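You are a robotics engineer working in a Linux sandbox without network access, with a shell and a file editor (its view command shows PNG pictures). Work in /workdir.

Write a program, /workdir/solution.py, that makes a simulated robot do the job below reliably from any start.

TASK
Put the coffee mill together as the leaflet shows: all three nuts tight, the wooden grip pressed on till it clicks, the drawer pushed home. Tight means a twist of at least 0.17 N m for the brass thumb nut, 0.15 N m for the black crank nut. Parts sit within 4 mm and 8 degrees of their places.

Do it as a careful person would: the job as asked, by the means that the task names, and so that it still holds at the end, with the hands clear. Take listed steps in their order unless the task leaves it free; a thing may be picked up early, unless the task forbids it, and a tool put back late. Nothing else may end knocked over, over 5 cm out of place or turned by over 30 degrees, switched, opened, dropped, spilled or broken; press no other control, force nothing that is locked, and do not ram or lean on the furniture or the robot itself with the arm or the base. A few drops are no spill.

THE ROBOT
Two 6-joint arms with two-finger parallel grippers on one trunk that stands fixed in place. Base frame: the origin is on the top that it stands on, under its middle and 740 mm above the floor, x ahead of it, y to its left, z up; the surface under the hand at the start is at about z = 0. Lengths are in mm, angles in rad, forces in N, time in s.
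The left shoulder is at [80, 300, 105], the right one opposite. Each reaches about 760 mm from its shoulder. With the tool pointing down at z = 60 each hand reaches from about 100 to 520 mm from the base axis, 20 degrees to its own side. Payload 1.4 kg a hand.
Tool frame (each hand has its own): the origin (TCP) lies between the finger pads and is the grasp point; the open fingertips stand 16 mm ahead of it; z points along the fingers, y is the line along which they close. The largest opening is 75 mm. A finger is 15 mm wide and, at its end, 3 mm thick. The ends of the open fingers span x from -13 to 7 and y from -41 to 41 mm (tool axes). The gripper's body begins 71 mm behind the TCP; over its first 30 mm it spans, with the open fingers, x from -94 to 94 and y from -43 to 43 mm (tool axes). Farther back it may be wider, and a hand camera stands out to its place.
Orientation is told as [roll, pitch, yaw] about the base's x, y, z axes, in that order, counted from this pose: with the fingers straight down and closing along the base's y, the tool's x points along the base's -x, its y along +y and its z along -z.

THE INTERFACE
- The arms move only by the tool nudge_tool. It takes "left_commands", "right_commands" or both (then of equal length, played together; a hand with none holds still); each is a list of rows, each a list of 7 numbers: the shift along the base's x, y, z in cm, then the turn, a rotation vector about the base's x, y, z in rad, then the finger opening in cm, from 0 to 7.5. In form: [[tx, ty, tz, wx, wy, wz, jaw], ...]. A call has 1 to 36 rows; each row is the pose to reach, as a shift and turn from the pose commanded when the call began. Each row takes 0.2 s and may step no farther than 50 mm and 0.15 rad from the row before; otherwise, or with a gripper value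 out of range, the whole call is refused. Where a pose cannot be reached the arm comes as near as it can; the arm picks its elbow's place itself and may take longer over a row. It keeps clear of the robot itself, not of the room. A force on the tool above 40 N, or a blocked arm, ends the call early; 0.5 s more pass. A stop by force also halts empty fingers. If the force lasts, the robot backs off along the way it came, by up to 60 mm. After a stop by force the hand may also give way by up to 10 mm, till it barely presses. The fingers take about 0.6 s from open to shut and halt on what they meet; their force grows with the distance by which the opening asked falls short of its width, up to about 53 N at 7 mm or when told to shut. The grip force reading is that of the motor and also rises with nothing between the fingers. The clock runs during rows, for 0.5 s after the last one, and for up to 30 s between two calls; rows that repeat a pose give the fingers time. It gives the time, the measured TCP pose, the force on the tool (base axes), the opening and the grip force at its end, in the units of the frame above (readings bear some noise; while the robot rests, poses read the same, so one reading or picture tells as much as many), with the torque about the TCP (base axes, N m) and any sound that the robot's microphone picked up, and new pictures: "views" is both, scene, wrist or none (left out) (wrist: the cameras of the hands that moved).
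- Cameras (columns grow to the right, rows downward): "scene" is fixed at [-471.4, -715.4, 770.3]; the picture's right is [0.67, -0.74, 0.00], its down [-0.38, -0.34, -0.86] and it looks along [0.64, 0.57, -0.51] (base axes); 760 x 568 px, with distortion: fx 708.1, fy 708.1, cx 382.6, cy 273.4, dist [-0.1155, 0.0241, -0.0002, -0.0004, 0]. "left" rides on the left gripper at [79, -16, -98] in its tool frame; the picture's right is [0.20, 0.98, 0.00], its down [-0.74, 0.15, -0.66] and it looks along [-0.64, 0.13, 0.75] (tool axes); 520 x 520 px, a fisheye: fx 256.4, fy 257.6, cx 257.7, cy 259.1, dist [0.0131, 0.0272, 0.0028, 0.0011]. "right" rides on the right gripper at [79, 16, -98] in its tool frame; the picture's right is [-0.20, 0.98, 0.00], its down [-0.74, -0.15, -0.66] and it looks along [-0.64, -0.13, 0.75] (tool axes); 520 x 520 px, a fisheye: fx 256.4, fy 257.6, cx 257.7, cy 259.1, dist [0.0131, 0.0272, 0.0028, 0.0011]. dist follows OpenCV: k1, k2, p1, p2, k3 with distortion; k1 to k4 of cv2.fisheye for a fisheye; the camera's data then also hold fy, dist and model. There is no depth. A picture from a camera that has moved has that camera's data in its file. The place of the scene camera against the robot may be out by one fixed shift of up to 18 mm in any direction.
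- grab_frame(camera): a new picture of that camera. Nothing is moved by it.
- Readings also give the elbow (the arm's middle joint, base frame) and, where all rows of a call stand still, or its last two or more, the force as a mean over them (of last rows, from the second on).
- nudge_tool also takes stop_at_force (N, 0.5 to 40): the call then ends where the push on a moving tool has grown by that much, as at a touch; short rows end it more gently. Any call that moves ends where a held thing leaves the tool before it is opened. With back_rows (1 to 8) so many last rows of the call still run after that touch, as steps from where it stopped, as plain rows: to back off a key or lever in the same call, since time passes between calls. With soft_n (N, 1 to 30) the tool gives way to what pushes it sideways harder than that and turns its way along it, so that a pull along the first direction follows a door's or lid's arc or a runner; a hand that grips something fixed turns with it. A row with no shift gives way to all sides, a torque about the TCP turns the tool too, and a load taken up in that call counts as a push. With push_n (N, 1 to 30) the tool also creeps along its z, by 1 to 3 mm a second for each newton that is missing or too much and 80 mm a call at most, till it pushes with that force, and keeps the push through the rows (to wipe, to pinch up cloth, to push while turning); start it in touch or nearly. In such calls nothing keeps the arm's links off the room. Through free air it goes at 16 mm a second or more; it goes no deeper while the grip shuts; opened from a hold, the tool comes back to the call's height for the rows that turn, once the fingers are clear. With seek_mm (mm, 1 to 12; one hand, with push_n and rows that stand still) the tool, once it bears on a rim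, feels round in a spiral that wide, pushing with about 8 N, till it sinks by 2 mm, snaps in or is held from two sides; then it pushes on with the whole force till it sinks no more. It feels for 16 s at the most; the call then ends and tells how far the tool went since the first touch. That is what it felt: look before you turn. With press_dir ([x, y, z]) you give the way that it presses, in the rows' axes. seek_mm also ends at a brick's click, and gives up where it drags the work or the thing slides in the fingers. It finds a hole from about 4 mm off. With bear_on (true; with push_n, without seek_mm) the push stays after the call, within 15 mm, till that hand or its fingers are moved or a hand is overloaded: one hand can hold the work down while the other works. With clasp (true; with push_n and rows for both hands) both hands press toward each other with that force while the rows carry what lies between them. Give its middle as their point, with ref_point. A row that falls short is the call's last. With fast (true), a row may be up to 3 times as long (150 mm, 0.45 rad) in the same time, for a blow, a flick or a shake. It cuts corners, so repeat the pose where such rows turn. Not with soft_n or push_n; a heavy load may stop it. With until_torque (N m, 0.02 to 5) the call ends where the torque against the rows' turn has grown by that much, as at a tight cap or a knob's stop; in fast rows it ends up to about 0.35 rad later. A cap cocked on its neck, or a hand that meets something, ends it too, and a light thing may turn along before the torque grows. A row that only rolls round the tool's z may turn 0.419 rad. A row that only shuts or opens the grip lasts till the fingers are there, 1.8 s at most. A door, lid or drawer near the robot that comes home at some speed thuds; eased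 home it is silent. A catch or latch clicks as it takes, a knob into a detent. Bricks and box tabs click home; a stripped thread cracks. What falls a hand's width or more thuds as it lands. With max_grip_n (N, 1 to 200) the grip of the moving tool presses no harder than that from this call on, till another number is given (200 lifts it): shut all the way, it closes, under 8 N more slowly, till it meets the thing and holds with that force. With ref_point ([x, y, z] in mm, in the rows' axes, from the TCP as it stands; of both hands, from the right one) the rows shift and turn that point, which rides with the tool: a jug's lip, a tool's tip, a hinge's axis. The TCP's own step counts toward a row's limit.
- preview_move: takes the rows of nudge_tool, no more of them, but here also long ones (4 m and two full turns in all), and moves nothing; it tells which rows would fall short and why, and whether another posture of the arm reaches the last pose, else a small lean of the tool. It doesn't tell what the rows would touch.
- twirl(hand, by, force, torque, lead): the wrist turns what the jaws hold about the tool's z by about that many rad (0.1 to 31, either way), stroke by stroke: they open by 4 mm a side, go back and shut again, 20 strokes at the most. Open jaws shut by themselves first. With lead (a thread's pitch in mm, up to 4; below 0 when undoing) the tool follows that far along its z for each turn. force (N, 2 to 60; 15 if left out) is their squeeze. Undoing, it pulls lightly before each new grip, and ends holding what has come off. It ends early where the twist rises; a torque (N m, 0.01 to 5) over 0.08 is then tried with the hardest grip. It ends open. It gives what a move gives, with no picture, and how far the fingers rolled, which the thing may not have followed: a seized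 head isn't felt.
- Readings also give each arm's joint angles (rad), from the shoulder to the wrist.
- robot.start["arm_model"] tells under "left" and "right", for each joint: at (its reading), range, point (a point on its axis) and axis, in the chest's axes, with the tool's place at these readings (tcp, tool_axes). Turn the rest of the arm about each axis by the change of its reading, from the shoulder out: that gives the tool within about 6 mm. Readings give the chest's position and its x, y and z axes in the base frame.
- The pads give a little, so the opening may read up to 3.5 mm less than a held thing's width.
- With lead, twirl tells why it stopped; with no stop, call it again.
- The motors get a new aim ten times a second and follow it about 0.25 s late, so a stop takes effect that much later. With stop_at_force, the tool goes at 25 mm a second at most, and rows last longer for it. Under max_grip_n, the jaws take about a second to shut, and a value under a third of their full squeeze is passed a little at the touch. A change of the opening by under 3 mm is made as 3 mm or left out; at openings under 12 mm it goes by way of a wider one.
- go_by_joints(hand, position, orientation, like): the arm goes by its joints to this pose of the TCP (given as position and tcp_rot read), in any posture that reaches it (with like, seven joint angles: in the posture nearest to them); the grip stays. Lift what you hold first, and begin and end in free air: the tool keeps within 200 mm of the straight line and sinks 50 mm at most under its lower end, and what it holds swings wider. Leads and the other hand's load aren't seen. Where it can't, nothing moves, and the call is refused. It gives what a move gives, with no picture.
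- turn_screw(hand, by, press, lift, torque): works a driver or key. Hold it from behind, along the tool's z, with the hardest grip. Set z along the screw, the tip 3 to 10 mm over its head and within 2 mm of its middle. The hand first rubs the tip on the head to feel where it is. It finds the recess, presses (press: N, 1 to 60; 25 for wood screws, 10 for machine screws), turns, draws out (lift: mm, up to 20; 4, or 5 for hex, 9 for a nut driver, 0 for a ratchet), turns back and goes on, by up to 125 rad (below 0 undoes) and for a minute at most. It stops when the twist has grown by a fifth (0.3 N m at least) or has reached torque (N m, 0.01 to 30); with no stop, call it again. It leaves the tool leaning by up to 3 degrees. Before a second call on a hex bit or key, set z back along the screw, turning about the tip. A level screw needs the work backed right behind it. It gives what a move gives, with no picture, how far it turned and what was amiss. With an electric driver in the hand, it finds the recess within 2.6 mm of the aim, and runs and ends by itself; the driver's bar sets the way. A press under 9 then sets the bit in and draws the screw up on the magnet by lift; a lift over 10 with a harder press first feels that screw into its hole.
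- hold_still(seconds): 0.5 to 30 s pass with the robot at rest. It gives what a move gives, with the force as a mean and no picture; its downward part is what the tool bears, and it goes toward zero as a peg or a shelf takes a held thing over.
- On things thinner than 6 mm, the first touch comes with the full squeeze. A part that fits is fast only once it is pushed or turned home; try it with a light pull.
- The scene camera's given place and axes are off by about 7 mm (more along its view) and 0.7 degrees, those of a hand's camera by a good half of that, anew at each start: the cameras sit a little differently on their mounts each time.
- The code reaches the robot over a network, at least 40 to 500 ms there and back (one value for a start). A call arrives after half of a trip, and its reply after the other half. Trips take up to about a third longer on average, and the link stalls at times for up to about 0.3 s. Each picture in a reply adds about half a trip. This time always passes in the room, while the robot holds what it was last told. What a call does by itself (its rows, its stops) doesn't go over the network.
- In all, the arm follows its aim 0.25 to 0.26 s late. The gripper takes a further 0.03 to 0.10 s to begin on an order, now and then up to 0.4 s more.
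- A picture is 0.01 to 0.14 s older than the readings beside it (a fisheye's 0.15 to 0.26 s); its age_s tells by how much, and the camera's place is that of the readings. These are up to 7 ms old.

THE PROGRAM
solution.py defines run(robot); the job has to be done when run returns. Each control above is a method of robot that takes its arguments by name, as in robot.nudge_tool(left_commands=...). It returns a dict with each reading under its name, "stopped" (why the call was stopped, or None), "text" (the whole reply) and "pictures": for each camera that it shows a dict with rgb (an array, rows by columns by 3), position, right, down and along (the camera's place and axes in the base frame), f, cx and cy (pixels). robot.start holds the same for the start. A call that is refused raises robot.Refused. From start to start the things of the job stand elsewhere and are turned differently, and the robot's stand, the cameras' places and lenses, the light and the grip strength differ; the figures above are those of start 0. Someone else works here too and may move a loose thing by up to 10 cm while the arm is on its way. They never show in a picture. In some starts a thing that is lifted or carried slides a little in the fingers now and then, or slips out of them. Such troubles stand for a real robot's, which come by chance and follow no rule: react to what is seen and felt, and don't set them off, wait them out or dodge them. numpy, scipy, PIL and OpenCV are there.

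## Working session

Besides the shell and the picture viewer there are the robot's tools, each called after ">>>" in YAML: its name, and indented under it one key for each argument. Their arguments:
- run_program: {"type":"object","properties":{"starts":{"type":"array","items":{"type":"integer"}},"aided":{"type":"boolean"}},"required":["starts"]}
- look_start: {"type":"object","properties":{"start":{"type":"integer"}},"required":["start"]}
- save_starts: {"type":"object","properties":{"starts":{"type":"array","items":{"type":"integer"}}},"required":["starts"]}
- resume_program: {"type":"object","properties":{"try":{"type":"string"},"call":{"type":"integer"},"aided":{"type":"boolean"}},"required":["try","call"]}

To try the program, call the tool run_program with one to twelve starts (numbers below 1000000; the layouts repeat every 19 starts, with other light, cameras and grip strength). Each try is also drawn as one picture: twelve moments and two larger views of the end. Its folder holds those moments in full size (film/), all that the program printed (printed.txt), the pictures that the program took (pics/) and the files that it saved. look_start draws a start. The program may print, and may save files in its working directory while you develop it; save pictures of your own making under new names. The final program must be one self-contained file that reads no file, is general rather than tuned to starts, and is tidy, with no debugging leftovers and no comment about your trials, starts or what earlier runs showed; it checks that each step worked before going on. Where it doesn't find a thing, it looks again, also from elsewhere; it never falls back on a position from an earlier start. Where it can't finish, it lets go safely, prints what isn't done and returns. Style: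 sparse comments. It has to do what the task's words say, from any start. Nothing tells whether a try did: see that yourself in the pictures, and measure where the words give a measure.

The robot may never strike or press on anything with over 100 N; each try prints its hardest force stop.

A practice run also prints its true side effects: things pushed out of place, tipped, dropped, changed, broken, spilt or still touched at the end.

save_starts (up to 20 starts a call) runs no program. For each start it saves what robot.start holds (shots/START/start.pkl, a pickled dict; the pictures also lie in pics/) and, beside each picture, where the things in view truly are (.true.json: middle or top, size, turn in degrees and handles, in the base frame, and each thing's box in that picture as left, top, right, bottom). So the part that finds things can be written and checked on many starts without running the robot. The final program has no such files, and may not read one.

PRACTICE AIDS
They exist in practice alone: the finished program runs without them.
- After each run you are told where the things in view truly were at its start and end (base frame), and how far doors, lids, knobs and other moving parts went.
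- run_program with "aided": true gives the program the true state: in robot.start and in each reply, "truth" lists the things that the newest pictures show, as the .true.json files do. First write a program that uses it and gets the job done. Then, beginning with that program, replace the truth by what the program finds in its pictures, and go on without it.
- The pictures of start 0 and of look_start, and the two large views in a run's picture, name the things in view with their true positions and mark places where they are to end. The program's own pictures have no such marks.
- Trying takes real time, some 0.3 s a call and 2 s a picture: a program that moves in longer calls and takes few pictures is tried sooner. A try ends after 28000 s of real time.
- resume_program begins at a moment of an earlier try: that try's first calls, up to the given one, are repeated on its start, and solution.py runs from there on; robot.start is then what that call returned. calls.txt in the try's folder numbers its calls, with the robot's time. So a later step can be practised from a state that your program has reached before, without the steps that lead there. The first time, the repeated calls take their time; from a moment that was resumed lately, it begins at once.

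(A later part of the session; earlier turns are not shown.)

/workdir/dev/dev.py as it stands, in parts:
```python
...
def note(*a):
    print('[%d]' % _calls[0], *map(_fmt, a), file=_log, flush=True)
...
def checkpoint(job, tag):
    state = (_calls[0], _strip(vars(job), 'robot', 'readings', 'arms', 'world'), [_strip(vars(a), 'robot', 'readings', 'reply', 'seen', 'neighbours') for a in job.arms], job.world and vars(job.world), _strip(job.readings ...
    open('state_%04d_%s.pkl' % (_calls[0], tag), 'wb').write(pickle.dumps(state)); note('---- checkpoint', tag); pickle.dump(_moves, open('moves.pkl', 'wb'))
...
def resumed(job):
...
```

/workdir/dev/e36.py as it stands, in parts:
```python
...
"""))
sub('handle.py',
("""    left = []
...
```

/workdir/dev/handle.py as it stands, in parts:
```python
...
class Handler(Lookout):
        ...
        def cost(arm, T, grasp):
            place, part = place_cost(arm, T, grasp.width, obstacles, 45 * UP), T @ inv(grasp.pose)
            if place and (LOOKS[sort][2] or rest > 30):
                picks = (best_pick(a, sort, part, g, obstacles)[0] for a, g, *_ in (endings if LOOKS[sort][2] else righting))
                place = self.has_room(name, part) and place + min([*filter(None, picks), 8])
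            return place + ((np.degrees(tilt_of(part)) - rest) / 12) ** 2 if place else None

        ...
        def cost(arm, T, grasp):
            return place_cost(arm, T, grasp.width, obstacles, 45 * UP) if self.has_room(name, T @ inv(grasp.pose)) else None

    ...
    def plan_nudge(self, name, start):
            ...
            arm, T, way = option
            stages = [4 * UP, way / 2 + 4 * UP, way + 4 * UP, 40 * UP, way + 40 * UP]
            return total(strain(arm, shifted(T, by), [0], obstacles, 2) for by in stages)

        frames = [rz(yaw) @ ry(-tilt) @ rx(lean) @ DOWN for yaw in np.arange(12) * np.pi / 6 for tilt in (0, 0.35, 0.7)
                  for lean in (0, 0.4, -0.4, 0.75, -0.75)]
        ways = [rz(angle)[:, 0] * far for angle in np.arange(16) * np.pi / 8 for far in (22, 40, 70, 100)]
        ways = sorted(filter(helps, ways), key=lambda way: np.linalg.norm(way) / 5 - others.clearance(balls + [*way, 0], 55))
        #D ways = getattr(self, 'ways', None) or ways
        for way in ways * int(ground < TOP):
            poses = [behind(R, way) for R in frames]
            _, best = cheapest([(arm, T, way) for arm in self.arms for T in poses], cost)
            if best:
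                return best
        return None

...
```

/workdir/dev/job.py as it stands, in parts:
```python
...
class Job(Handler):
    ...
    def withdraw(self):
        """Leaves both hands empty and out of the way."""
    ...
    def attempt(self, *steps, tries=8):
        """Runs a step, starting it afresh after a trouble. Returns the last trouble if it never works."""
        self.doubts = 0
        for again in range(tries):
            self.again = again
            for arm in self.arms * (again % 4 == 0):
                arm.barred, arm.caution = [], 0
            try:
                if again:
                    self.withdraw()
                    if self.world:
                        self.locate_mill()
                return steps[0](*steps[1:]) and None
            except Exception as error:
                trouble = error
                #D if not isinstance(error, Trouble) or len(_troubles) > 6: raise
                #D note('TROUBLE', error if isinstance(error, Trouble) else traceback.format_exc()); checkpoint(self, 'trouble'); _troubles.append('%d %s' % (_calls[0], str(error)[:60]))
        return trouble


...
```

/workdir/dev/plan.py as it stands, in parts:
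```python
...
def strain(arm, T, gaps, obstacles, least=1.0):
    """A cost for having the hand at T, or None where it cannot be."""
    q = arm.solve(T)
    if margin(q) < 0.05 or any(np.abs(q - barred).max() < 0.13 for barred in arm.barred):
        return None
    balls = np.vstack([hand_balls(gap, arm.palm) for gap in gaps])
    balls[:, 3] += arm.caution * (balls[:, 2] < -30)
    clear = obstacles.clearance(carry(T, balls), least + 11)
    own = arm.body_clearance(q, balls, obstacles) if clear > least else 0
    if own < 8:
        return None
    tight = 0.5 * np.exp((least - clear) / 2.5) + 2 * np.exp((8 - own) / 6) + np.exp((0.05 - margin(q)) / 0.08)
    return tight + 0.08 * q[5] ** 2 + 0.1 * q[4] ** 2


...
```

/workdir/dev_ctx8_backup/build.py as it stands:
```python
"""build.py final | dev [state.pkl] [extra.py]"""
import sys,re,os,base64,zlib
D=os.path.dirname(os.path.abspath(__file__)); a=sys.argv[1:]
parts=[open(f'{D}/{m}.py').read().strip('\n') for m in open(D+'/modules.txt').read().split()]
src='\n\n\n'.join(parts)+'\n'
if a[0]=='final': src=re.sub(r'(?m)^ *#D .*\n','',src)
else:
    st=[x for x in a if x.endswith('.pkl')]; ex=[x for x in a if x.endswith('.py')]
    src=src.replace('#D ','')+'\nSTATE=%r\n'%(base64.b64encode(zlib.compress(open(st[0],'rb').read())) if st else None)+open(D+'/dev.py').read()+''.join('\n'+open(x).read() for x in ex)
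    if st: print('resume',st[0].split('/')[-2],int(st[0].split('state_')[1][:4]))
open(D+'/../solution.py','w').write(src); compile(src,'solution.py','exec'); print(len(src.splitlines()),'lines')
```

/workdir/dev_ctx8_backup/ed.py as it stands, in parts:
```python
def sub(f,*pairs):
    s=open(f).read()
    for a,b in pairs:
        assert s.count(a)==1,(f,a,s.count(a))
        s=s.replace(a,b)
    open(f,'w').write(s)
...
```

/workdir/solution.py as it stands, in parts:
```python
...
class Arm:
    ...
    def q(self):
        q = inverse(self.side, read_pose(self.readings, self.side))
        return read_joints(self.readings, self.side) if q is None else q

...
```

```bash
cd /workdir/dev; python - <<'EOF'
from ed import *
sub('plan.py', ("""    return tight + 0.08 * q[5] ** 2 + 0.1 * q[4] ** 2
""", """    stretched = 1.5 * np.exp((0.4 - q[2]) / 0.08)
    return tight + stretched + 0.08 * q[5] ** 2 + 0.1 * q[4] ** 2
"""))
sub('handle.py', ("        #D ways = getattr(self, 'ways', None) or ways\n", ""))
EOF
python build.py final; cp ../solution.py final_v2.py; mkdir -p v2; for m in $(cat modules.txt); do cp $m.py v2/; done; md5sum final_v2.py; python -m pyflakes ../solution.py 2>&1 | head; grep -n "#" ../solution.py | head -20
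(time ./py smoke.py 5) 2>&1 | tail -5
```

```text
2899 lines
9611e3611bf092a71801261c91c67eec  final_v2.py
python3.13: No module named pyflakes
340:        # An overexposed pixel is given the hue of pale wood or white that its blue suggests.
550:# Each part's seat on the mill: its height; and above that, where the part is clear of the mill,
551:# where it has to be lined up, and where it is let go.
1069:# Colour against the table's as (light, red, blue): the mean, then the lower triangle of its spread.
1082:# Materials, the tilts at which it can rest, and its symmetry about z (degrees).
1392:# Where a part is taken: the point between the pads, its width there, and the headings of the hand (degrees).
1403:# Holds with the very fingertips, for thin parts that lie on the table.
1572:# Heading from the shoulder, distance, height, tilt, lean and roll of the right hand; the left one mirrors them.
put_on ring ok 13 6s; put_on spindle ok 28 8s; put_on hopper ok 52 6s; screw_on_nut nut1 ok 85 16s; screw_on_nut nut2 ok 144 18s; put_on bush ok 163 10s; put_on cover ok 179 5s; put_on_crank ok 212 16s; put_on washer ok 225 2s; screw_on_cap ok 270 14s; press_on_grip ok 294 4s; point_crank ok 301 1s; close_drawer ok 325 11s; withdraw ok 327 0s; 

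real	1m57.687s
user	1m54.986s
sys	0m2.616s
```

>>> run_program:
  starts: [210,211,212,213,214,215,216,217,218,219]

```text
start 210: the program ran to its end; ended at 2436 s after 640 calls; force stops 0; side effects: none; picture: runs/058_start210/film.png
truly, at the start (base frame, mm): coffee mill body middle [248.0, 120.0, 49.0], turned -74.0 degrees; ring burr middle [156.0, 269.0, 16.0], turned 81.0 degrees; burr spindle middle [180.0, 345.0, 64.0], turned -90.0 degrees; copper hopper middle [292.0, 315.0, 34.0], turned -90.0 degrees; spindle bush middle [316.0, -40.0, 17.0], turned -104.0 degrees; hopper cover middle [227.0, -60.0, 15.0], turned -90.0 degrees; mill crank middle [111.0, -136.0, 18.0], turned -167.0 degrees; brass washer middle [230.0, -195.0, 18.0], turned -90.0 degrees; grounds drawer middle [204.0, 422.0, 31.0], turned -90.0 degrees; brass thumb nut middle [157.0, -54.0, 18.0], turned -154.0 degrees; brass thumb nut middle [82.0, 10.0, 10.0], turned 150.0 degrees; black crank nut middle [357.0, -138.0, 14.0], turned -85.0 degrees; wooden crank grip middle [151.0, -195.0, 21.0], turned 70.0 degrees; table football ball middle [324.0, -304.0, 22.0], turned 105.0 degrees; small ball dish middle [324.0, -304.0, 10.0], turned -75.0 degrees; burr board middle [230.0, 350.0, 17.0], turned -90.0 degrees
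truly, at the end (base frame, mm): coffee mill body middle [248.0, 121.0, 49.0], turned -74.0 degrees; copper hopper middle [247.0, 121.0, 110.0], turned 150.0 degrees; spindle bush middle [248.0, 120.0, 135.0], turned -90.0 degrees; hopper cover middle [247.0, 120.0, 143.0], turned -66.0 degrees; mill crank middle [262.0, 80.0, 164.0], turned -71.0 degrees; brass washer middle [248.0, 119.0, 163.0], turned 29.0 degrees; grounds drawer middle [224.0, 115.0, 35.0], turned -74.0 degrees; brass thumb nut middle [190.0, 153.0, 98.0], turned -101.0 degrees; brass thumb nut middle [306.0, 88.0, 98.0], turned 120.0 degrees; black crank nut middle [248.0, 119.0, 177.0], turned 158.0 degrees; wooden crank grip middle [275.0, 39.0, 178.0], turned -115.0 degrees; red-striped towel middle [296.0, 571.0, 20.0], its own corners [[391.0, 648.0, 2.0], [324.0, 563.0, 1.0], [233.0, 493.0, 1.0], [249.0, 680.0, 1.0]], 24% lying open; burr board middle [230.0, 350.0, 17.0], turned -90.0 degrees; table football ball middle [324.0, -304.0, 22.0], turned 105.0 degrees; small ball dish middle [324.0, -304.0, 10.0], turned -75.0 degrees

start 211: the program ran to its end; ended at 829 s after 168 calls; force stops 2, the hardest at 50 N; side effects: none; picture: runs/058_start211/film.png
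truly, at the start (base frame, mm): coffee mill body middle [260.0, 120.0, 49.0], turned -90.0 degrees; ring burr middle [225.0, 231.0, 16.0], turned -121.0 degrees; burr spindle middle [230.0, 345.0, 64.0], turned -90.0 degrees; copper hopper middle [342.0, 315.0, 34.0], turned -90.0 degrees; spindle bush middle [311.0, -122.0, 17.0], turned -16.0 degrees; hopper cover middle [241.0, -66.0, 15.0], turned 171.0 degrees; mill crank middle [382.0, -185.0, 20.0], turned 72.0 degrees; brass washer middle [280.0, -195.0, 18.0], turned -90.0 degrees; grounds drawer middle [254.0, 422.0, 31.0], turned -90.0 degrees; brass thumb nut middle [301.0, 25.0, 10.0], turned -103.0 degrees; brass thumb nut middle [250.0, -144.0, 18.0], turned 82.0 degrees; black crank nut middle [229.0, 20.0, 12.0], turned 105.0 degrees; wooden crank grip middle [354.0, -58.0, 21.0], turned -172.0 degrees; table football ball middle [281.0, -305.0, 22.0], turned 79.0 degrees; small ball dish middle [281.0, -305.0, 10.0], turned -101.0 degrees; burr board middle [280.0, 350.0, 17.0], turned -90.0 degrees
truly, at the end (base frame, mm): coffee mill body middle [261.0, 115.0, 49.0], turned -88.0 degrees; ring burr middle [261.0, 114.0, 92.0], turned 157.0 degrees; burr spindle middle [246.0, 361.0, 36.0], turned -113.0 degrees; copper hopper middle [292.0, 339.0, 34.0], turned -147.0 degrees; spindle bush middle [311.0, -122.0, 17.0], turned -16.0 degrees; hopper cover middle [241.0, -66.0, 15.0], turned 171.0 degrees; mill crank middle [382.0, -185.0, 20.0], turned 72.0 degrees; brass washer middle [280.0, -195.0, 18.0], turned -90.0 degrees; grounds drawer middle [254.0, 423.0, 31.0], turned -90.0 degrees; brass thumb nut middle [301.0, 25.0, 10.0], turned -103.0 degrees; brass thumb nut middle [250.0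, -144.0, 18.0], turned 82.0 degrees; black crank nut middle [229.0, 20.0, 12.0], turned 105.0 degrees; wooden crank grip middle [354.0, -58.0, 21.0], turned -172.0 degrees; red-striped towel middle [346.0, 571.0, 20.0], its own corners [[441.0, 648.0, 2.0], [374.0, 563.0, 1.0], [283.0, 493.0, 1.0], [299.0, 680.0, 1.0]], 24% lying open; burr board middle [280.0, 351.0, 17.0], turned -90.0 degrees; small ball dish middle [281.0, -305.0, 10.0], turned -101.0 degrees
Stopped because the left arm was stopped on its way: stopped in row 23 (left hand): the force on the tool passed its limit at 50 N (the readings are from after the stop); the commanded pose is now the measured one. Not done: spindle, hopper, first thumb nut, second thumb nut, bush, cover, crank, washer, crank nut, wooden grip, turning the crank aside, drawer, pointing the crank

start 212: the program ran to its end; ended at 2085 s after 595 calls; force stops 0; side effects: none; picture: runs/058_start212/film.png
truly, at the start (base frame, mm): coffee mill body middle [269.0, 71.0, 49.0], turned -93.0 degrees; ring burr middle [225.0, 187.0, 16.0], turned 28.0 degrees; burr spindle middle [230.0, 295.0, 64.0], turned -90.0 degrees; copper hopper middle [360.0, 247.0, 34.0], turned 150.0 degrees; spindle bush middle [185.0, -182.0, 17.0], turned -90.0 degrees; hopper cover middle [277.0, -110.0, 15.0], turned -90.0 degrees; mill crank middle [340.0, -177.0, 23.0], turned -90.0 degrees; brass washer middle [280.0, -245.0, 18.0], turned -90.0 degrees; grounds drawer middle [172.0, 389.0, 30.0], turned 175.0 degrees; brass thumb nut middle [342.0, -51.0, 18.0], turned -25.0 degrees; brass thumb nut middle [227.0, -184.0, 18.0], turned 37.0 degrees; black crank nut middle [282.0, -46.0, 20.0], turned -9.0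 degrees; wooden crank grip middle [406.0, -174.0, 13.0], turned -83.0 degrees; table football ball middle [354.0, -357.0, 22.0], turned 106.0 degrees; small ball dish middle [354.0, -357.0, 10.0], turned -74.0 degrees; burr board middle [280.0, 300.0, 17.0], turned -90.0 degrees
truly, at the end (base frame, mm): coffee mill body middle [269.0, 71.0, 49.0], turned -93.0 degrees; copper hopper middle [269.0, 72.0, 110.0], turned 132.0 degrees; spindle bush middle [269.0, 71.0, 135.0], turned -48.0 degrees; hopper cover middle [269.0, 71.0, 143.0], turned -76.0 degrees; mill crank middle [268.0, 28.0, 164.0], turned -91.0 degrees; brass washer middle [269.0, 71.0, 163.0], turned 9.0 degrees; grounds drawer middle [245.0, 74.0, 35.0], turned -93.0 degrees; brass thumb nut middle [314.0, 22.0, 98.0], turned 25.0 degrees; brass thumb nut middle [224.0, 121.0, 98.0], turned 54.0 degrees; black crank nut middle [268.0, 70.0, 177.0], turned -45.0 degrees; wooden crank grip middle [266.0, -15.0, 178.0], turned 70.0 degrees; red-striped towel middle [346.0, 521.0, 20.0], its own corners [[441.0, 598.0, 2.0], [374.0, 513.0, 1.0], [283.0, 443.0, 1.0], [299.0, 630.0, 1.0]], 24% lying open; table football ball middle [354.0, -357.0, 22.0], turned 106.0 degrees; small ball dish middle [354.0, -357.0, 10.0], turned -74.0 degrees; burr board middle [280.0, 300.0, 17.0], turned -90.0 degrees; crank board middle [280.0, -160.0, 10.0], turned -90.0 degrees

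start 213: the program ran to its end; ended at 2096 s after 642 calls; force stops 0; side effects: none; picture: runs/058_start213/film.png
truly, at the start (base frame, mm): coffee mill body middle [331.0, 137.0, 49.0], turned -88.0 degrees; ring burr middle [227.0, 265.0, 15.0], turned 41.0 degrees; burr spindle middle [280.0, 345.0, 64.0], turned -90.0 degrees; copper hopper middle [463.0, 236.0, 30.0], turned -93.0 degrees; spindle bush middle [385.0, -25.0, 17.0], turned -90.0 degrees; hopper cover middle [327.0, -60.0, 15.0], turned -90.0 degrees; mill crank middle [412.0, -114.0, 21.0], turned -84.0 degrees; brass washer middle [330.0, -195.0, 18.0], turned -90.0 degrees; grounds drawer middle [303.0, 422.0, 31.0], turned -90.0 degrees; brass thumb nut middle [231.0, -33.0, 18.0], turned 101.0 degrees; brass thumb nut middle [429.0, -14.0, 18.0], turned -133.0 degrees; black crank nut middle [263.0, -185.0, 20.0], turned 146.0 degrees; wooden crank grip middle [350.0, 17.0, 18.0], turned 59.0 degrees; table football ball middle [372.0, -334.0, 22.0], turned 76.0 degrees; small ball dish middle [372.0, -334.0, 10.0], turned -104.0 degrees; burr board middle [330.0, 350.0, 17.0], turned -90.0 degrees
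truly, at the end (base frame, mm): coffee mill body middle [332.0, 137.0, 49.0], turned -88.0 degrees; burr spindle middle [331.0, 136.0, 118.0], turned 179.0 degrees; copper hopper middle [331.0, 137.0, 110.0], turned -43.0 degrees; spindle bush middle [331.0, 136.0, 135.0], turned -103.0 degrees; hopper cover middle [332.0, 136.0, 143.0], turned -48.0 degrees; mill crank middle [332.0, 94.0, 164.0], turned -88.0 degrees; brass washer middle [331.0, 135.0, 163.0], turned -18.0 degrees; grounds drawer middle [308.0, 135.0, 35.0], turned -88.0 degrees; brass thumb nut middle [381.0, 92.0, 98.0], turned 141.0 degrees; brass thumb nut middle [283.0, 182.0, 98.0], turned -110.0 degrees; black crank nut middle [331.0, 135.0, 177.0], turned -154.0 degrees; wooden crank grip middle [333.0, 51.0, 178.0], turned -161.0 degrees; red-striped towel middle [396.0, 571.0, 20.0], its own corners [[491.0, 648.0, 2.0], [424.0, 563.0, 1.0], [333.0, 493.0, 1.0], [349.0, 680.0, 1.0]], 24% lying open; burr board middle [330.0, 350.0, 17.0], turned -90.0 degrees; table football ball middle [372.0, -334.0, 22.0], turned 76.0 degrees; small ball dish middle [372.0, -334.0, 10.0], turned -104.0 degrees

start 214: the program ran to its end; ended at 2463 s after 725 calls; force stops 0; side effects: none; picture: runs/058_start214/film.png
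truly, at the start (base frame, mm): coffee mill body middle [319.0, 115.0, 49.0], turned -23.0 degrees; ring burr middle [269.0, 248.0, 16.0], turned 17.0 degrees; burr spindle middle [280.0, 345.0, 64.0], turned -90.0 degrees; copper hopper middle [404.0, 398.0, 34.0], turned -157.0 degrees; spindle bush middle [233.0, -161.0, 17.0], turned 87.0 degrees; hopper cover middle [325.0, -64.0, 15.0], turned -92.0 degrees; mill crank middle [420.0, -105.0, 20.0], turned 36.0 degrees; brass washer middle [323.0, -199.0, 18.0], turned -92.0 degrees; grounds drawer middle [219.0, 433.0, 30.0], turned 75.0 degrees; brass thumb nut middle [262.0, -43.0, 18.0], turned 42.0 degrees; brass thumb nut middle [262.0, -87.0, 18.0], turned -92.0 degrees; black crank nut middle [247.0, -206.0, 20.0], turned 10.0 degrees; wooden crank grip middle [338.0, -145.0, 21.0], turned 78.0 degrees; table football ball middle [341.0, -307.0, 22.0], turned 64.0 degrees; small ball dish middle [341.0, -307.0, 10.0], turned -116.0 degrees; burr board middle [330.0, 350.0, 17.0], turned -90.0 degrees
truly, at the end (base frame, mm): coffee mill body middle [319.0, 116.0, 49.0], turned -23.0 degrees; burr spindle middle [319.0, 115.0, 118.0], turned -117.0 degrees; copper hopper middle [318.0, 115.0, 110.0], turned -158.0 degrees; spindle bush middle [319.0, 115.0, 135.0], turned 142.0 degrees; hopper cover middle [319.0, 114.0, 143.0], turned -80.0 degrees; mill crank middle [358.0, 97.0, 164.0], turned -24.0 degrees; brass washer middle [320.0, 114.0, 163.0], turned -59.0 degrees; grounds drawer middle [310.0, 93.0, 35.0], turned -23.0 degrees; brass thumb nut middle [380.0, 141.0, 98.0], turned 99.0 degrees; brass thumb nut middle [257.0, 91.0, 98.0], turned -54.0 degrees; black crank nut middle [320.0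, 114.0, 177.0], turned -11.0 degrees; wooden crank grip middle [398.0, 79.0, 177.0], turned -121.0 degrees; red-striped towel middle [396.0, 571.0, 20.0], its own corners [[491.0, 648.0, 2.0], [424.0, 563.0, 1.0], [333.0, 493.0, 1.0], [349.0, 680.0, 1.0]], 24% lying open; burr board middle [336.0, 343.0, 17.0], turned -87.0 degrees; table football ball middle [341.0, -307.0, 22.0], turned 64.0 degrees; small ball dish middle [341.0, -307.0, 10.0], turned -116.0 degrees

start 215: the program ran to its end; ended at 2066 s after 589 calls; force stops 0; side effects: none; picture: runs/058_start215/film.png
truly, at the start (base frame, mm): coffee mill body middle [280.0, 89.0, 49.0], turned -94.0 degrees; ring burr middle [240.0, 224.0, 16.0], turned -89.0 degrees; burr spindle middle [239.0, 294.0, 64.0], turned -89.0 degrees; copper hopper middle [351.0, 266.0, 34.0], turned -89.0 degrees; spindle bush middle [218.0, -49.0, 17.0], turned -16.0 degrees; hopper cover middle [277.0, -110.0, 15.0], turned -90.0 degrees; mill crank middle [364.0, -213.0, 21.0], turned -66.0 degrees; brass washer middle [280.0, -245.0, 18.0], turned -90.0 degrees; grounds drawer middle [261.0, 371.0, 31.0], turned -89.0 degrees; brass thumb nut middle [269.0, -26.0, 10.0], turned -37.0 degrees; brass thumb nut middle [215.0, -135.0, 18.0], turned -90.0 degrees; black crank nut middle [427.0, -133.0, 12.0], turned -28.0 degrees; wooden crank grip middle [126.0, -227.0, 13.0], turned 34.0 degrees; table football ball middle [313.0, -361.0, 22.0], turned 76.0 degrees; small ball dish middle [313.0, -361.0, 10.0], turned -104.0 degrees; burr board middle [289.0, 300.0, 17.0], turned -89.0 degrees
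truly, at the end (base frame, mm): coffee mill body middle [280.0, 89.0, 49.0], turned -93.0 degrees; copper hopper middle [280.0, 90.0, 110.0], turned -48.0 degrees; spindle bush middle [280.0, 90.0, 135.0], turned 12.0 degrees; hopper cover middle [280.0, 90.0, 143.0], turned -62.0 degrees; mill crank middle [279.0, 47.0, 164.0], turned -92.0 degrees; brass washer middle [280.0, 89.0, 163.0], turned -12.0 degrees; grounds drawer middle [256.0, 92.0, 35.0], turned -93.0 degrees; brass thumb nut middle [236.0, 139.0, 98.0], turned -26.0 degrees; black crank nut middle [280.0, 89.0, 177.0], turned 96.0 degrees; wooden crank grip middle [277.0, 4.0, 178.0], turned -65.0 degrees; red-striped towel middle [346.0, 521.0, 20.0], its own corners [[441.0, 598.0, 2.0], [374.0, 513.0, 1.0], [283.0, 443.0, 1.0], [299.0, 630.0, 1.0]], 24% lying open; table football ball middle [313.0, -361.0, 22.0], turned 76.0 degrees; small ball dish middle [313.0, -361.0, 10.0], turned -104.0 degrees; burr board middle [289.0, 300.0, 17.0], turned -89.0 degrees; crank board middle [280.0, -160.0, 10.0], turned -90.0 degrees

start 216: the program ran to its end; ended at 2293 s after 708 calls; force stops 0; side effects: none; picture: runs/058_start216/film.png
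truly, at the start (base frame, mm): coffee mill body middle [310.0, 170.0, 49.0], turned -90.0 degrees; ring burr middle [295.0, 276.0, 15.0], turned 8.0 degrees; burr spindle middle [280.0, 395.0, 64.0], turned -90.0 degrees; copper hopper middle [426.0, 363.0, 34.0], turned -86.0 degrees; spindle bush middle [295.0, 85.0, 12.0], turned 180.0 degrees; hopper cover middle [327.0, -10.0, 15.0], turned -90.0 degrees; mill crank middle [390.0, -77.0, 23.0], turned -90.0 degrees; brass washer middle [330.0, -145.0, 18.0], turned -90.0 degrees; grounds drawer middle [304.0, 472.0, 31.0], turned -90.0 degrees; brass thumb nut middle [256.0, -96.0, 18.0], turned -160.0 degrees; brass thumb nut middle [268.0, 6.0, 18.0], turned -83.0 degrees; black crank nut middle [243.0, 69.0, 12.0], turned -166.0 degrees; wooden crank grip middle [265.0, -150.0, 26.0], turned -90.0 degrees; table football ball middle [487.0, -219.0, 22.0], turned 125.0 degrees; small ball dish middle [487.0, -219.0, 10.0], turned -55.0 degrees; burr board middle [330.0, 400.0, 17.0], turned -90.0 degrees
truly, at the end (base frame, mm): coffee mill body middle [310.0, 170.0, 49.0], turned -90.0 degrees; copper hopper middle [310.0, 171.0, 110.0], turned -44.0 degrees; spindle bush middle [310.0, 170.0, 135.0], turned 76.0 degrees; hopper cover middle [310.0, 171.0, 143.0], turned -69.0 degrees; mill crank middle [310.0, 128.0, 164.0], turned -89.0 degrees; brass washer middle [309.0, 169.0, 163.0], turned -30.0 degrees; grounds drawer middle [286.0, 169.0, 35.0], turned -90.0 degrees; brass thumb nut middle [263.0, 217.0, 98.0], turned -100.0 degrees; brass thumb nut middle [358.0, 124.0, 98.0], turned -47.0 degrees; black crank nut middle [310.0, 170.0, 177.0], turned 176.0 degrees; wooden crank grip middle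 [311.0, 84.0, 178.0], turned -28.0 degrees; burr board middle [330.0, 400.0, 17.0], turned -90.0 degrees; red-striped towel middle [396.0, 621.0, 20.0], its own corners [[491.0, 698.0, 2.0], [424.0, 613.0, 1.0], [333.0, 543.0, 1.0], [349.0, 730.0, 1.0]], 24% lying open; teal t-shirt middle [157.0, -810.0, 32.0], its own corners (two of the hem, then the upper outer ends) [[-6.0, -788.0, 10.0], [54.0, -775.0, 58.0], [122.0, -748.0, 64.0], [56.0, -736.0, 29.0]], the middle of its top edge [142.0, -720.0, 60.0], 18% lying open; table football ball middle [487.0, -219.0, 22.0], turned 125.0 degrees; small ball dish middle [487.0, -219.0, 10.0], turned -55.0 degrees

start 217: the program ran to its end; ended at 2483 s after 722 calls; force stops 0; side effects: none; picture: runs/058_start217/film.png
truly, at the start (base frame, mm): coffee mill body middle [273.0, 129.0, 49.0], turned -88.0 degrees; ring burr middle [292.0, 288.0, 16.0], turned -172.0 degrees; burr spindle middle [280.0, 345.0, 64.0], turned -90.0 degrees; copper hopper middle [435.0, 216.0, 32.0], turned -63.0 degrees; spindle bush middle [396.0, -10.0, 17.0], turned -30.0 degrees; hopper cover middle [336.0, -113.0, 15.0], turned 2.0 degrees; mill crank middle [390.0, -127.0, 23.0], turned -90.0 degrees; brass washer middle [330.0, -195.0, 18.0], turned -90.0 degrees; grounds drawer middle [303.0, 422.0, 31.0], turned -90.0 degrees; brass thumb nut middle [444.0, -138.0, 12.0], turned 89.0 degrees; brass thumb nut middle [244.0, -70.0, 18.0], turned 87.0 degrees; black crank nut middle [324.0, -4.0, 20.0], turned 178.0 degrees; wooden crank grip middle [269.0, -166.0, 21.0], turned 27.0 degrees; table football ball middle [323.0, -302.0, 22.0], turned 119.0 degrees; small ball dish middle [323.0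, -302.0, 10.0], turned -61.0 degrees; burr board middle [330.0, 350.0, 17.0], turned -90.0 degrees
truly, at the end (base frame, mm): coffee mill body middle [273.0, 129.0, 49.0], turned -87.0 degrees; copper hopper middle [272.0, 130.0, 110.0], turned -42.0 degrees; spindle bush middle [272.0, 129.0, 135.0], turned -12.0 degrees; hopper cover middle [272.0, 129.0, 143.0], turned 28.0 degrees; mill crank middle [274.0, 86.0, 164.0], turned -87.0 degrees; brass washer middle [272.0, 128.0, 163.0], turned -25.0 degrees; grounds drawer middle [249.0, 129.0, 35.0], turned -87.0 degrees; brass thumb nut middle [224.0, 174.0, 98.0], turned 26.0 degrees; brass thumb nut middle [322.0, 84.0, 98.0], turned 123.0 degrees; black crank nut middle [272.0, 128.0, 177.0], turned -167.0 degrees; wooden crank grip middle [276.0, 43.0, 178.0], turned -133.0 degrees; red-striped towel middle [396.0, 571.0, 20.0], its own corners [[491.0, 648.0, 2.0], [424.0, 563.0, 1.0], [333.0, 493.0, 1.0], [349.0, 680.0, 1.0]], 24% lying open; burr board middle [330.0, 350.0, 17.0], turned -90.0 degrees; table football ball middle [323.0, -302.0, 22.0], turned 119.0 degrees; small ball dish middle [323.0, -302.0, 10.0], turned -61.0 degrees; teal t-shirt middle [157.0, -860.0, 32.0], its own corners (two of the hem, then the upper outer ends) [[-6.0, -838.0, 10.0], [54.0, -825.0, 58.0], [122.0, -798.0, 64.0], [56.0, -786.0, 29.0]], the middle of its top edge [142.0, -770.0, 60.0], 18% lying open

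start 218: the program ran to its end; ended at 2360 s after 729 calls; force stops 0; side effects: none; picture: runs/058_start218/film.png
truly, at the start (base frame, mm): coffee mill body middle [209.0, 121.0, 49.0], turned -92.0 degrees; ring burr middle [148.0, 247.0, 16.0], turned 61.0 degrees; burr spindle middle [180.0, 345.0, 64.0], turned -90.0 degrees; copper hopper middle [280.0, 256.0, 34.0], turned 169.0 degrees; spindle bush middle [290.0, 18.0, 9.0], turned 140.0 degrees; hopper cover middle [212.0, -14.0, 15.0], turned -110.0 degrees; mill crank middle [317.0, -176.0, 19.0], turned -150.0 degrees; brass washer middle [230.0, -195.0, 18.0], turned -90.0 degrees; grounds drawer middle [204.0, 422.0, 31.0], turned -90.0 degrees; brass thumb nut middle [129.0, 19.0, 10.0], turned -44.0 degrees; brass thumb nut middle [165.0, -85.0, 18.0], turned -90.0 degrees; black crank nut middle [328.0, -35.0, 20.0], turned 171.0 degrees; wooden crank grip middle [166.0, -129.0, 21.0], turned 4.0 degrees; table football ball middle [269.0, -328.0, 22.0], turned 65.0 degrees; small ball dish middle [269.0, -328.0, 10.0], turned -115.0 degrees; burr board middle [230.0, 350.0, 17.0], turned -90.0 degrees
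truly, at the end (base frame, mm): coffee mill body middle [226.0, 130.0, 49.0], turned -84.0 degrees; copper hopper middle [226.0, 130.0, 110.0], turned 141.0 degrees; spindle bush middle [226.0, 130.0, 135.0], turned 111.0 degrees; hopper cover middle [225.0, 130.0, 143.0], turned -108.0 degrees; mill crank middle [229.0, 87.0, 164.0], turned -86.0 degrees; brass washer middle [226.0, 128.0, 163.0], turned 66.0 degrees; grounds drawer middle [202.0, 128.0, 35.0], turned -85.0 degrees; brass thumb nut middle [278.0, 88.0, 98.0], turned 2.0 degrees; brass thumb nut middle [175.0, 172.0, 98.0], turned -34.0 degrees; black crank nut middle [226.0, 129.0, 177.0], turned -158.0 degrees; wooden crank grip middle [232.0, 44.0, 178.0], turned -62.0 degrees; red-striped towel middle [296.0, 571.0, 20.0], its own corners [[391.0, 648.0, 2.0], [324.0, 563.0, 1.0], [233.0, 493.0, 1.0], [249.0, 680.0, 1.0]], 24% lying open; table football ball middle [269.0, -328.0, 22.0], turned 65.0 degrees; burr board middle [230.0, 350.0, 17.0], turned -90.0 degrees; small ball dish middle [269.0, -328.0, 10.0], turned -115.0 degrees

start 219: the program ran to its end; ended at 2428 s after 735 calls; force stops 0; side effects: none; picture: runs/058_start219/film.png
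truly, at the start (base frame, mm): coffee mill body middle [310.0, -30.0, 49.0], turned -90.0 degrees; ring burr middle [254.0, 120.0, 16.0], turned -102.0 degrees; burr spindle middle [280.0, 195.0, 64.0], turned -90.0 degrees; copper hopper middle [450.0, 82.0, 31.0], turned -72.0 degrees; spindle bush middle [301.0, -283.0, 17.0], turned -30.0 degrees; hopper cover middle [327.0, -210.0, 15.0], turned -90.0 degrees; mill crank middle [390.0, -277.0, 23.0], turned -90.0 degrees; brass washer middle [330.0, -345.0, 18.0], turned -90.0 degrees; grounds drawer middle [260.0, 276.0, 31.0], turned -93.0 degrees; brass thumb nut middle [411.0, -131.0, 10.0], turned -64.0 degrees; brass thumb nut middle [289.0, -148.0, 18.0], turned -11.0 degrees; black crank nut middle [247.0, -296.0, 20.0], turned -143.0 degrees; wooden crank grip middle [265.0, -350.0, 26.0], turned -90.0 degrees; crank board middle [330.0, -260.0, 10.0], turned -90.0 degrees; red-striped towel middle [396.0, 421.0, 20.0], its own corners [[491.0, 498.0, 2.0], [424.0, 413.0, 1.0], [333.0, 343.0, 1.0], [349.0, 530.0, 1.0]], 24% lying open; burr board middle [330.0, 200.0, 17.0], turned -90.0 degrees
truly, at the end (base frame, mm): coffee mill body middle [310.0, -30.0, 49.0], turned -90.0 degrees; burr spindle middle [309.0, -30.0, 118.0], turned -95.0 degrees; copper hopper middle [309.0, -29.0, 110.0], turned -46.0 degrees; spindle bush middle [309.0, -30.0, 135.0], turned 15.0 degrees; hopper cover middle [310.0, -29.0, 143.0], turned -60.0 degrees; mill crank middle [309.0, -72.0, 164.0], turned -90.0 degrees; brass washer middle [310.0, -30.0, 163.0], turned 91.0 degrees; grounds drawer middle [286.0, -30.0, 35.0], turned -90.0 degrees; brass thumb nut middle [357.0, -77.0, 98.0], turned -50.0 degrees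; brass thumb nut middle [263.0, 17.0, 98.0], turned 17.0 degrees; black crank nut middle [309.0, -30.0, 177.0], turned 35.0 degrees; wooden crank grip middle [309.0, -115.0, 178.0], turned -146.0 degrees; red-striped towel middle [396.0, 421.0, 20.0], its own corners [[491.0, 498.0, 2.0], [424.0, 413.0, 1.0], [333.0, 343.0, 1.0], [349.0, 530.0, 1.0]], 24% lying open; table football ball middle [454.0, -440.0, 22.0], turned 88.0 degrees; small ball dish middle [454.0, -440.0, 10.0], turned -92.0 degrees; crank board middle [330.0, -260.0, 10.0], turned -90.0 degrees
```

```bash
cd /workdir/runs/058_start211; cat calls.txt | awk '{printf "%s:%s ",$1,$2}' ; echo; ls pics | grep png | tr '\n' ' '; ls film
```

```text
1:1.4 2:2.9 3:6.0 4:7.6 5:10.2 6:13.4 7:15.9 8:20.1 9:22.9 10:25.9 11:29.3 12:32.3 13:38.7 14:42.0 15:44.6 16:47.8 17:50.4 18:54.4 19:57.3 20:60.3 21:63.7 22:66.8 23:100.2 24:104.8 25:111.8 26:114.3 27:116.2 28:118.3 29:121.8 30:126.7 31:135.2 32:137.8 33:140.8 34:142.1 35:144.1 36:146.5 37:152.7 38:156.5 39:167.8 40:170.2 41:172.1 42:173.6 43:177.1 44:179.0 45:180.8 46:183.9 47:188.5 48:192.4 49:218.9 50:221.7 51:223.4 52:227.4 53:230.3 54:235.1 55:251.3 56:254.2 57:256.0 58:261.3 59:264.6 60:269.1 61:275.7 62:296.8 63:299.6 64:301.5 65:305.6 66:308.0 67:310.5 68:314.5 69:318.9 70:325.7 71:343.7 72:346.2 73:348.2 74:349.9 75:353.6 76:364.0 77:367.1 78:369.1 79:370.4 80:372.0 81:374.9 82:378.6 83:396.0 84:398.5 85:400.5 86:402.0 87:405.7 88:407.7 89:410.9 90:412.6 91:413.9 92:415.5 93:418.2 94:423.7 95:441.1 96:445.5 97:451.6 98:468.1 99:470.8 100:472.7 101:474.2 102:477.5 103:480.9 104:484.0 105:485.9 106:487.5 107:490.3 108:492.7 109:496.9 110:498.9 111:501.4 112:503.3 113:504.4 114:505.6 115:507.1 116:510.5 117:515.9 118:524.2 119:527.8 120:530.1 121:531.7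 122:534.5 123:537.4 124:541.7 125:546.1 126:552.3 127:561.0 128:587.1 129:591.5 130:598.7 131:608.4 132:637.2 133:641.8 134:649.0 135:659.2 136:666.0 137:672.7 138:675.9 139:679.9 140:684.5 141:687.9 142:690.6 143:694.0 144:696.6 145:700.6 146:703.4 147:706.2 148:709.7 149:712.6 150:718.8 151:722.5 152:725.1 153:728.3 154:731.0 155:735.1 156:737.9 157:740.8 158:744.2 159:747.3 160:761.5 161:766.5 162:773.8 163:793.8 164:797.1 165:801.9 166:806.2 167:825.5 168:828.8 
000_left.png 000_right.png 000_scene.png 005_right.png 006_right.png 007_right.png 009_right.png 010_right.png 012_right.png 013_right.png 015_right.png 016_right.png 020_left.png 021_left.png 023_left.png 024_left.png 026_left.png 027_left.png 029_left.png 030_left.png 032_left.png 033_left.png 035_left.png 036_left.png 040_left.png 043_left.png 045_right.png 047_left.png 049_left.png 052_left.png 055_left.png 056_left.png 060_left.png 063_left.png 066_left.png 068_left.png 069_left.png 075_left.png 077_left.png 084_left.png 085_left.png 086_left.png 095_left.png 096_left.png 097_left.png 101_left.png 103_left.png 110_left.png 111_left.png 115_left.png 117_left.png 124_left.png 127_left.png 128_left.png 129_left.png 133_left.png 135_left.png 140_left.png 141_left.png 143_left.png 148_left.png 150_left.png 151_left.png 158_left.png 159_left.png 160_left.png 162_left.png 165_left.png 166_left.png 167_left.png 170_left.png 171_left.png 172_left.png 173_left.png 174_left.png 176_left.png 177_left.png 179_right.png 180_right.png 181_right.png 182_right.png 183_right.png 184_right.png 185_right.png 186_right.png 188_right.png 190_left.png 191_left.png 192_left.png 193_left.png 194_left.png 195_left.png 196_left.png 197_left.png 198_left.png 200_left.png 201_left.png 202_left.png 203_left.png 206_left.png 207_left.png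 208_left.png 00_0s.png
01_26s.png
02_50s.png
03_100s.png
04_135s.png
05_177s.png
06_251s.png
07_344s.png
08_441s.png
09_524s.png
10_673s.png
11_829s.png
```

View /workdir/runs/058_start211/film.png

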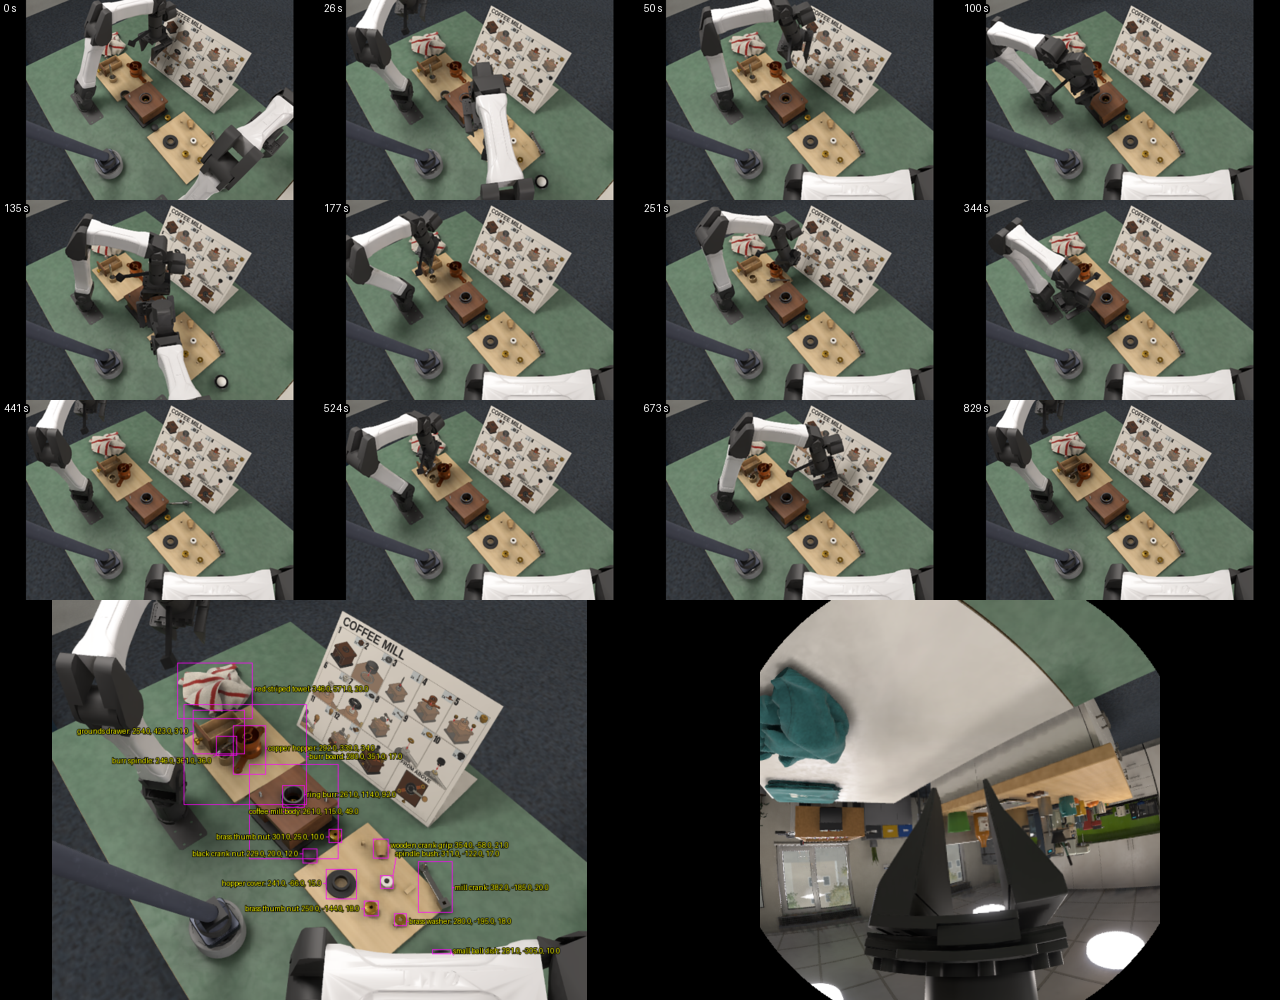

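```bash
cd /workdir/dev; cat dev.py | head -70; cat > x8.py <<'EOF'
def _run(robot):
    job = resumed(Job(robot)); job.step = 0
    if not job.world: job.attempt(job.survey); job.attempt(job.put_on, 'ring')
    for k, name in enumerate(('spindle', 'hopper')):
        job.step = 2 + k; note('=====', name); checkpoint(job, 'step%d' % job.step)
        t = job.attempt(job.put_on, name)
        if t: print('FAILED', name, t); break
    job.withdraw()
EOF
sed -i 's/len(_troubles) > 6/len(_troubles) > 12/' job.py; python build.py dev x8.py
```

```text
import pickle, base64, time, traceback, zlib
np.set_printoptions(precision=2, suppress=True, linewidth=200)
_calls = [0]; _shown = [0]; _log = open('log.txt', 'w'); _truth = {}
def _fmt(a):
    if isinstance(a, list): return '[' + ' '.join(map(_fmt, a)) + ']'
    if isinstance(a, (float, np.floating)): return '%.2f' % a
    if isinstance(a, tuple): return '(' + ' '.join(map(_fmt, a)) + ')'
    if isinstance(a, np.ndarray) and a.shape == (6,) and a.dtype == float and np.abs(a[3:]).max() < 3.2: return '%s%s' % (a[:3], np.degrees(a[3:]).round(1))
    return str(a)
def note(*a):
    print('[%d]' % _calls[0], *map(_fmt, a), file=_log, flush=True)
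_USUAL = {'stopped', 'pictures', 'truth', 'text', 'clock', 'chest position', 'chest axes'} | {a + '_' + b for a in ('left', 'right') for b in ('position', 'tcp_rot', 'contact_force', 'torque', 'finger_gap', 'gripper_force', 'joint angles', 'elbow')}
class Spy:
    def __init__(s, robot): s.robot, s.start, s.Refused = robot, robot.start, robot.Refused; s.f = open('trace.txt', 'w')
    def __getattr__(s, name):
        def call(**kw):
            _calls[0] += 1
            r = getattr(s.robot, name)(**kw)
            side = kw.get('hand') or ('left' if 'left_commands' in kw else 'right')
            rows = kw.get(side + '_commands')
            print(_calls[0], name, side, rows and (len(rows), np.round(rows[-1], 2).tolist()), {k: v for k, v in kw.items() if 'commands' not in k},
                  *(r.get(side + '_' + k) for k in ('position', 'contact_force', 'torque', 'finger_gap')), r.get('stopped'),
                  {k: v for k, v in r.items() if k not in _USUAL and 'mean' not in k and 'joints allow' not in k}, file=s.f, flush=True)
            s.last = r
            return r
        return call
def show(view, things, tag, centre=None, half=None, size=480):
    Ts = [(SHAPES[kind(n)], inv(view.C) @ T) for n, T in things.items()]
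    name = list(things)[-1]
    if centre is None: centre, half = middle(name, things[name]), SHAPES[kind(name)].radius + 22
    c = view.pixels(centre); k = -size / 2 / (half * view.lens.f[0] / np.linalg.norm(centre - view.C[:3, 3]))
    A = np.array([[k, 0, size / 2 - k * c[0]], [0, k, size / 2 - k * c[1]]])
    im = cv2.warpAffine(view.rgb[..., ::-1].astype(np.uint8), A, (size, size), flags=cv2.INTER_CUBIC)
    for s, T in Ts:
        l = view.outline(s, T, Ts)
        for (u, v), kd in zip(l.uv @ A[:, :2].T + A[:, 2], l.kind):
            if 0 <= u < size - 1 and 0 <= v < size - 1: im[int(v):int(v) + 2, int(u):int(u) + 2] = (255, 0, 255) if kd == 2 else (255, 255, 0)
    cv2.imwrite('o%04d_%s_%s.png' % (_calls[0], tag, name), im)
    pickle.dump((view.arm.side, view.q, view.gap, view.C, view.arm.mount, things, view.arm.held), open('o%04d_%s.pkl' % (_calls[0], tag), 'wb'))
def _strip(d, *no): return {k: v for k, v in d.items() if k not in no}
def checkpoint(job, tag):
    state = (_calls[0], _strip(vars(job), 'robot', 'readings', 'arms', 'world'), [_strip(vars(a), 'robot', 'readings', 'reply', 'seen', 'neighbours') for a in job.arms], job.world and vars(job.world), _strip(job.readings, 'pictures'))
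    open('state_%04d_%s.pkl' % (_calls[0], tag), 'wb').write(pickle.dumps(state)); note('---- checkpoint', tag); pickle.dump(_moves, open('moves.pkl', 'wb'))
_job = []; _troubles = []; _moves = []
def resumed(job):
    _job.append(job)
    job.robot = Spy(job.robot)
    for a in job.arms: a.robot = job.robot
    if STATE:
        _calls[0], own, arms, world, _ = pickle.loads(zlib.decompress(base64.b64decode(STATE)))
        vars(job).update(own); job.world = World(world['boards']); vars(job.world).update(world)
        for a, d in zip(job.arms, arms): vars(a).update(_strip(d, 'palm', 'reply')); a.table = a.table if a.table[0] < 1 else vec(a.table[0] - a.table[1], a.table[2] - a.table[1], a.table[1])
    return job
_run = run
def run(robot):
    try: _run(robot); print(_calls[0], 'calls;', _troubles); checkpoint(_job[0], 'end')
    except Exception:
        note(traceback.format_exc()); checkpoint(_job[0], 'crash'); print(''.join(traceback.format_exc().splitlines(True)[-6:]))
def truth(job, word):
    return [(t['centre'], t['foot_top_z'], t['yaw'], t['tilt'], {k: v for k, v in t.items() if k not in ('name', 'centre', 'foot_top_z', 'yaw', 'tilt', 'size', 'box')}) for t in job.robot.last.get('truth', []) if word in t['name']]

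TRUE = dict(ring='ring burr', spindle='burr spindle', hopper='copper hopper', nut='thumb', bush='bush', cover='cover', crank='mill crank', washer='washer', cap='black crank', grip='grip', drawer='drawer')
3025 lines
```

>>> run_program:
  starts: [211]
  aided: true

```text
start 211: the program ran to its end; ended at 333 s after 88 calls; force stops 0; side effects: none; picture: runs/059_start211/film.png
truly, at the start (base frame, mm): coffee mill body middle [260.0, 120.0, 49.0], turned -90.0 degrees; ring burr middle [225.0, 231.0, 16.0], turned -121.0 degrees; burr spindle middle [230.0, 345.0, 64.0], turned -90.0 degrees; copper hopper middle [342.0, 315.0, 34.0], turned -90.0 degrees; spindle bush middle [311.0, -122.0, 17.0], turned -16.0 degrees; hopper cover middle [241.0, -66.0, 15.0], turned 171.0 degrees; mill crank middle [382.0, -185.0, 20.0], turned 72.0 degrees; brass washer middle [280.0, -195.0, 18.0], turned -90.0 degrees; grounds drawer middle [254.0, 422.0, 31.0], turned -90.0 degrees; brass thumb nut middle [301.0, 25.0, 10.0], turned -103.0 degrees; brass thumb nut middle [250.0, -144.0, 18.0], turned 82.0 degrees; black crank nut middle [229.0, 20.0, 12.0], turned 105.0 degrees; wooden crank grip middle [354.0, -58.0, 21.0], turned -172.0 degrees; table football ball middle [281.0, -305.0, 22.0], turned 79.0 degrees; small ball dish middle [281.0, -305.0, 10.0], turned -101.0 degrees; burr board middle [280.0, 350.0, 17.0], turned -90.0 degrees
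truly, at the end (base frame, mm): coffee mill body middle [260.0, 120.0, 49.0], turned -90.0 degrees; ring burr middle [259.0, 121.0, 92.0], turned 147.0 degrees; burr spindle middle [260.0, 120.0, 118.0], turned -167.0 degrees; copper hopper middle [259.0, 121.0, 110.0], turned -45.0 degrees; spindle bush middle [311.0, -122.0, 17.0], turned -16.0 degrees; hopper cover middle [241.0, -66.0, 15.0], turned 171.0 degrees; mill crank middle [382.0, -185.0, 20.0], turned 72.0 degrees; brass washer middle [280.0, -195.0, 18.0], turned -90.0 degrees; grounds drawer middle [254.0, 422.0, 31.0], turned -90.0 degrees; brass thumb nut middle [301.0, 25.0, 10.0], turned -103.0 degrees; brass thumb nut middle [250.0, -144.0, 18.0], turned 82.0 degrees; black crank nut middle [229.0, 20.0, 12.0], turned 105.0 degrees; wooden crank grip middle [354.0, -58.0, 21.0], turned -172.0 degrees; red-striped towel middle [346.0, 571.0, 20.0], its own corners [[441.0, 648.0, 2.0], [374.0, 563.0, 1.0], [283.0, 493.0, 1.0], [299.0, 680.0, 1.0]], 24% lying open; burr board middle [280.0, 350.0, 17.0], turned -90.0 degrees; table football ball middle [281.0, -305.0, 22.0], turned 79.0 degrees
88 calls; []
```

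```bash
cd /workdir/dev; cat mont.py; P=../runs/058_start211/pics; python mont.py 0.6 5 $(for n in 055 056 060 063 066 068 069 075 077 084 085 086 095 096 097 101 103 110 111 115; do echo $P/${n}_left.png; done); cp /tmp/a.png /tmp/b.png;  python mont.py 0.6 5 $(for n in 117 124 127 128 129 133 135 140 141 143 148 150 151 158 159 160 162 165 166 167; do echo $P/${n}_left.png; done)
```

```text
import sys,cv2,numpy as np
def mont(ims,cols,out='/tmp/a.png',labels=None):
    h=max(i.shape[0] for i in ims); w=max(i.shape[1] for i in ims)
    rows=(len(ims)+cols-1)//cols
    M=np.zeros((rows*h,cols*w,3),np.uint8)
    for k,i in enumerate(ims):
        y,x=k//cols*h,k%cols*w
        M[y:y+i.shape[0],x:x+i.shape[1]]=i
        if labels: cv2.putText(M,str(labels[k]),(x+3,y+12),0,.42,(0,0,0),3); cv2.putText(M,str(labels[k]),(x+3,y+12),0,.42,(0,255,255),1)
    cv2.imwrite(out,M)
if __name__=='__main__':
    sc=float(sys.argv[1]); cols=int(sys.argv[2]); fs=sys.argv[3:]
    ims=[]
    for f in fs:
        i=cv2.imread(f)
        if i.shape[0]==520: i=cv2.rotate(i,cv2.ROTATE_180)
        ims.append(cv2.resize(i,None,fx=sc,fy=sc,interpolation=cv2.INTER_AREA if sc<1 else cv2.INTER_CUBIC))
    mont(ims,cols,labels=[f.split('/')[-1][:-4] for f in fs])
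```

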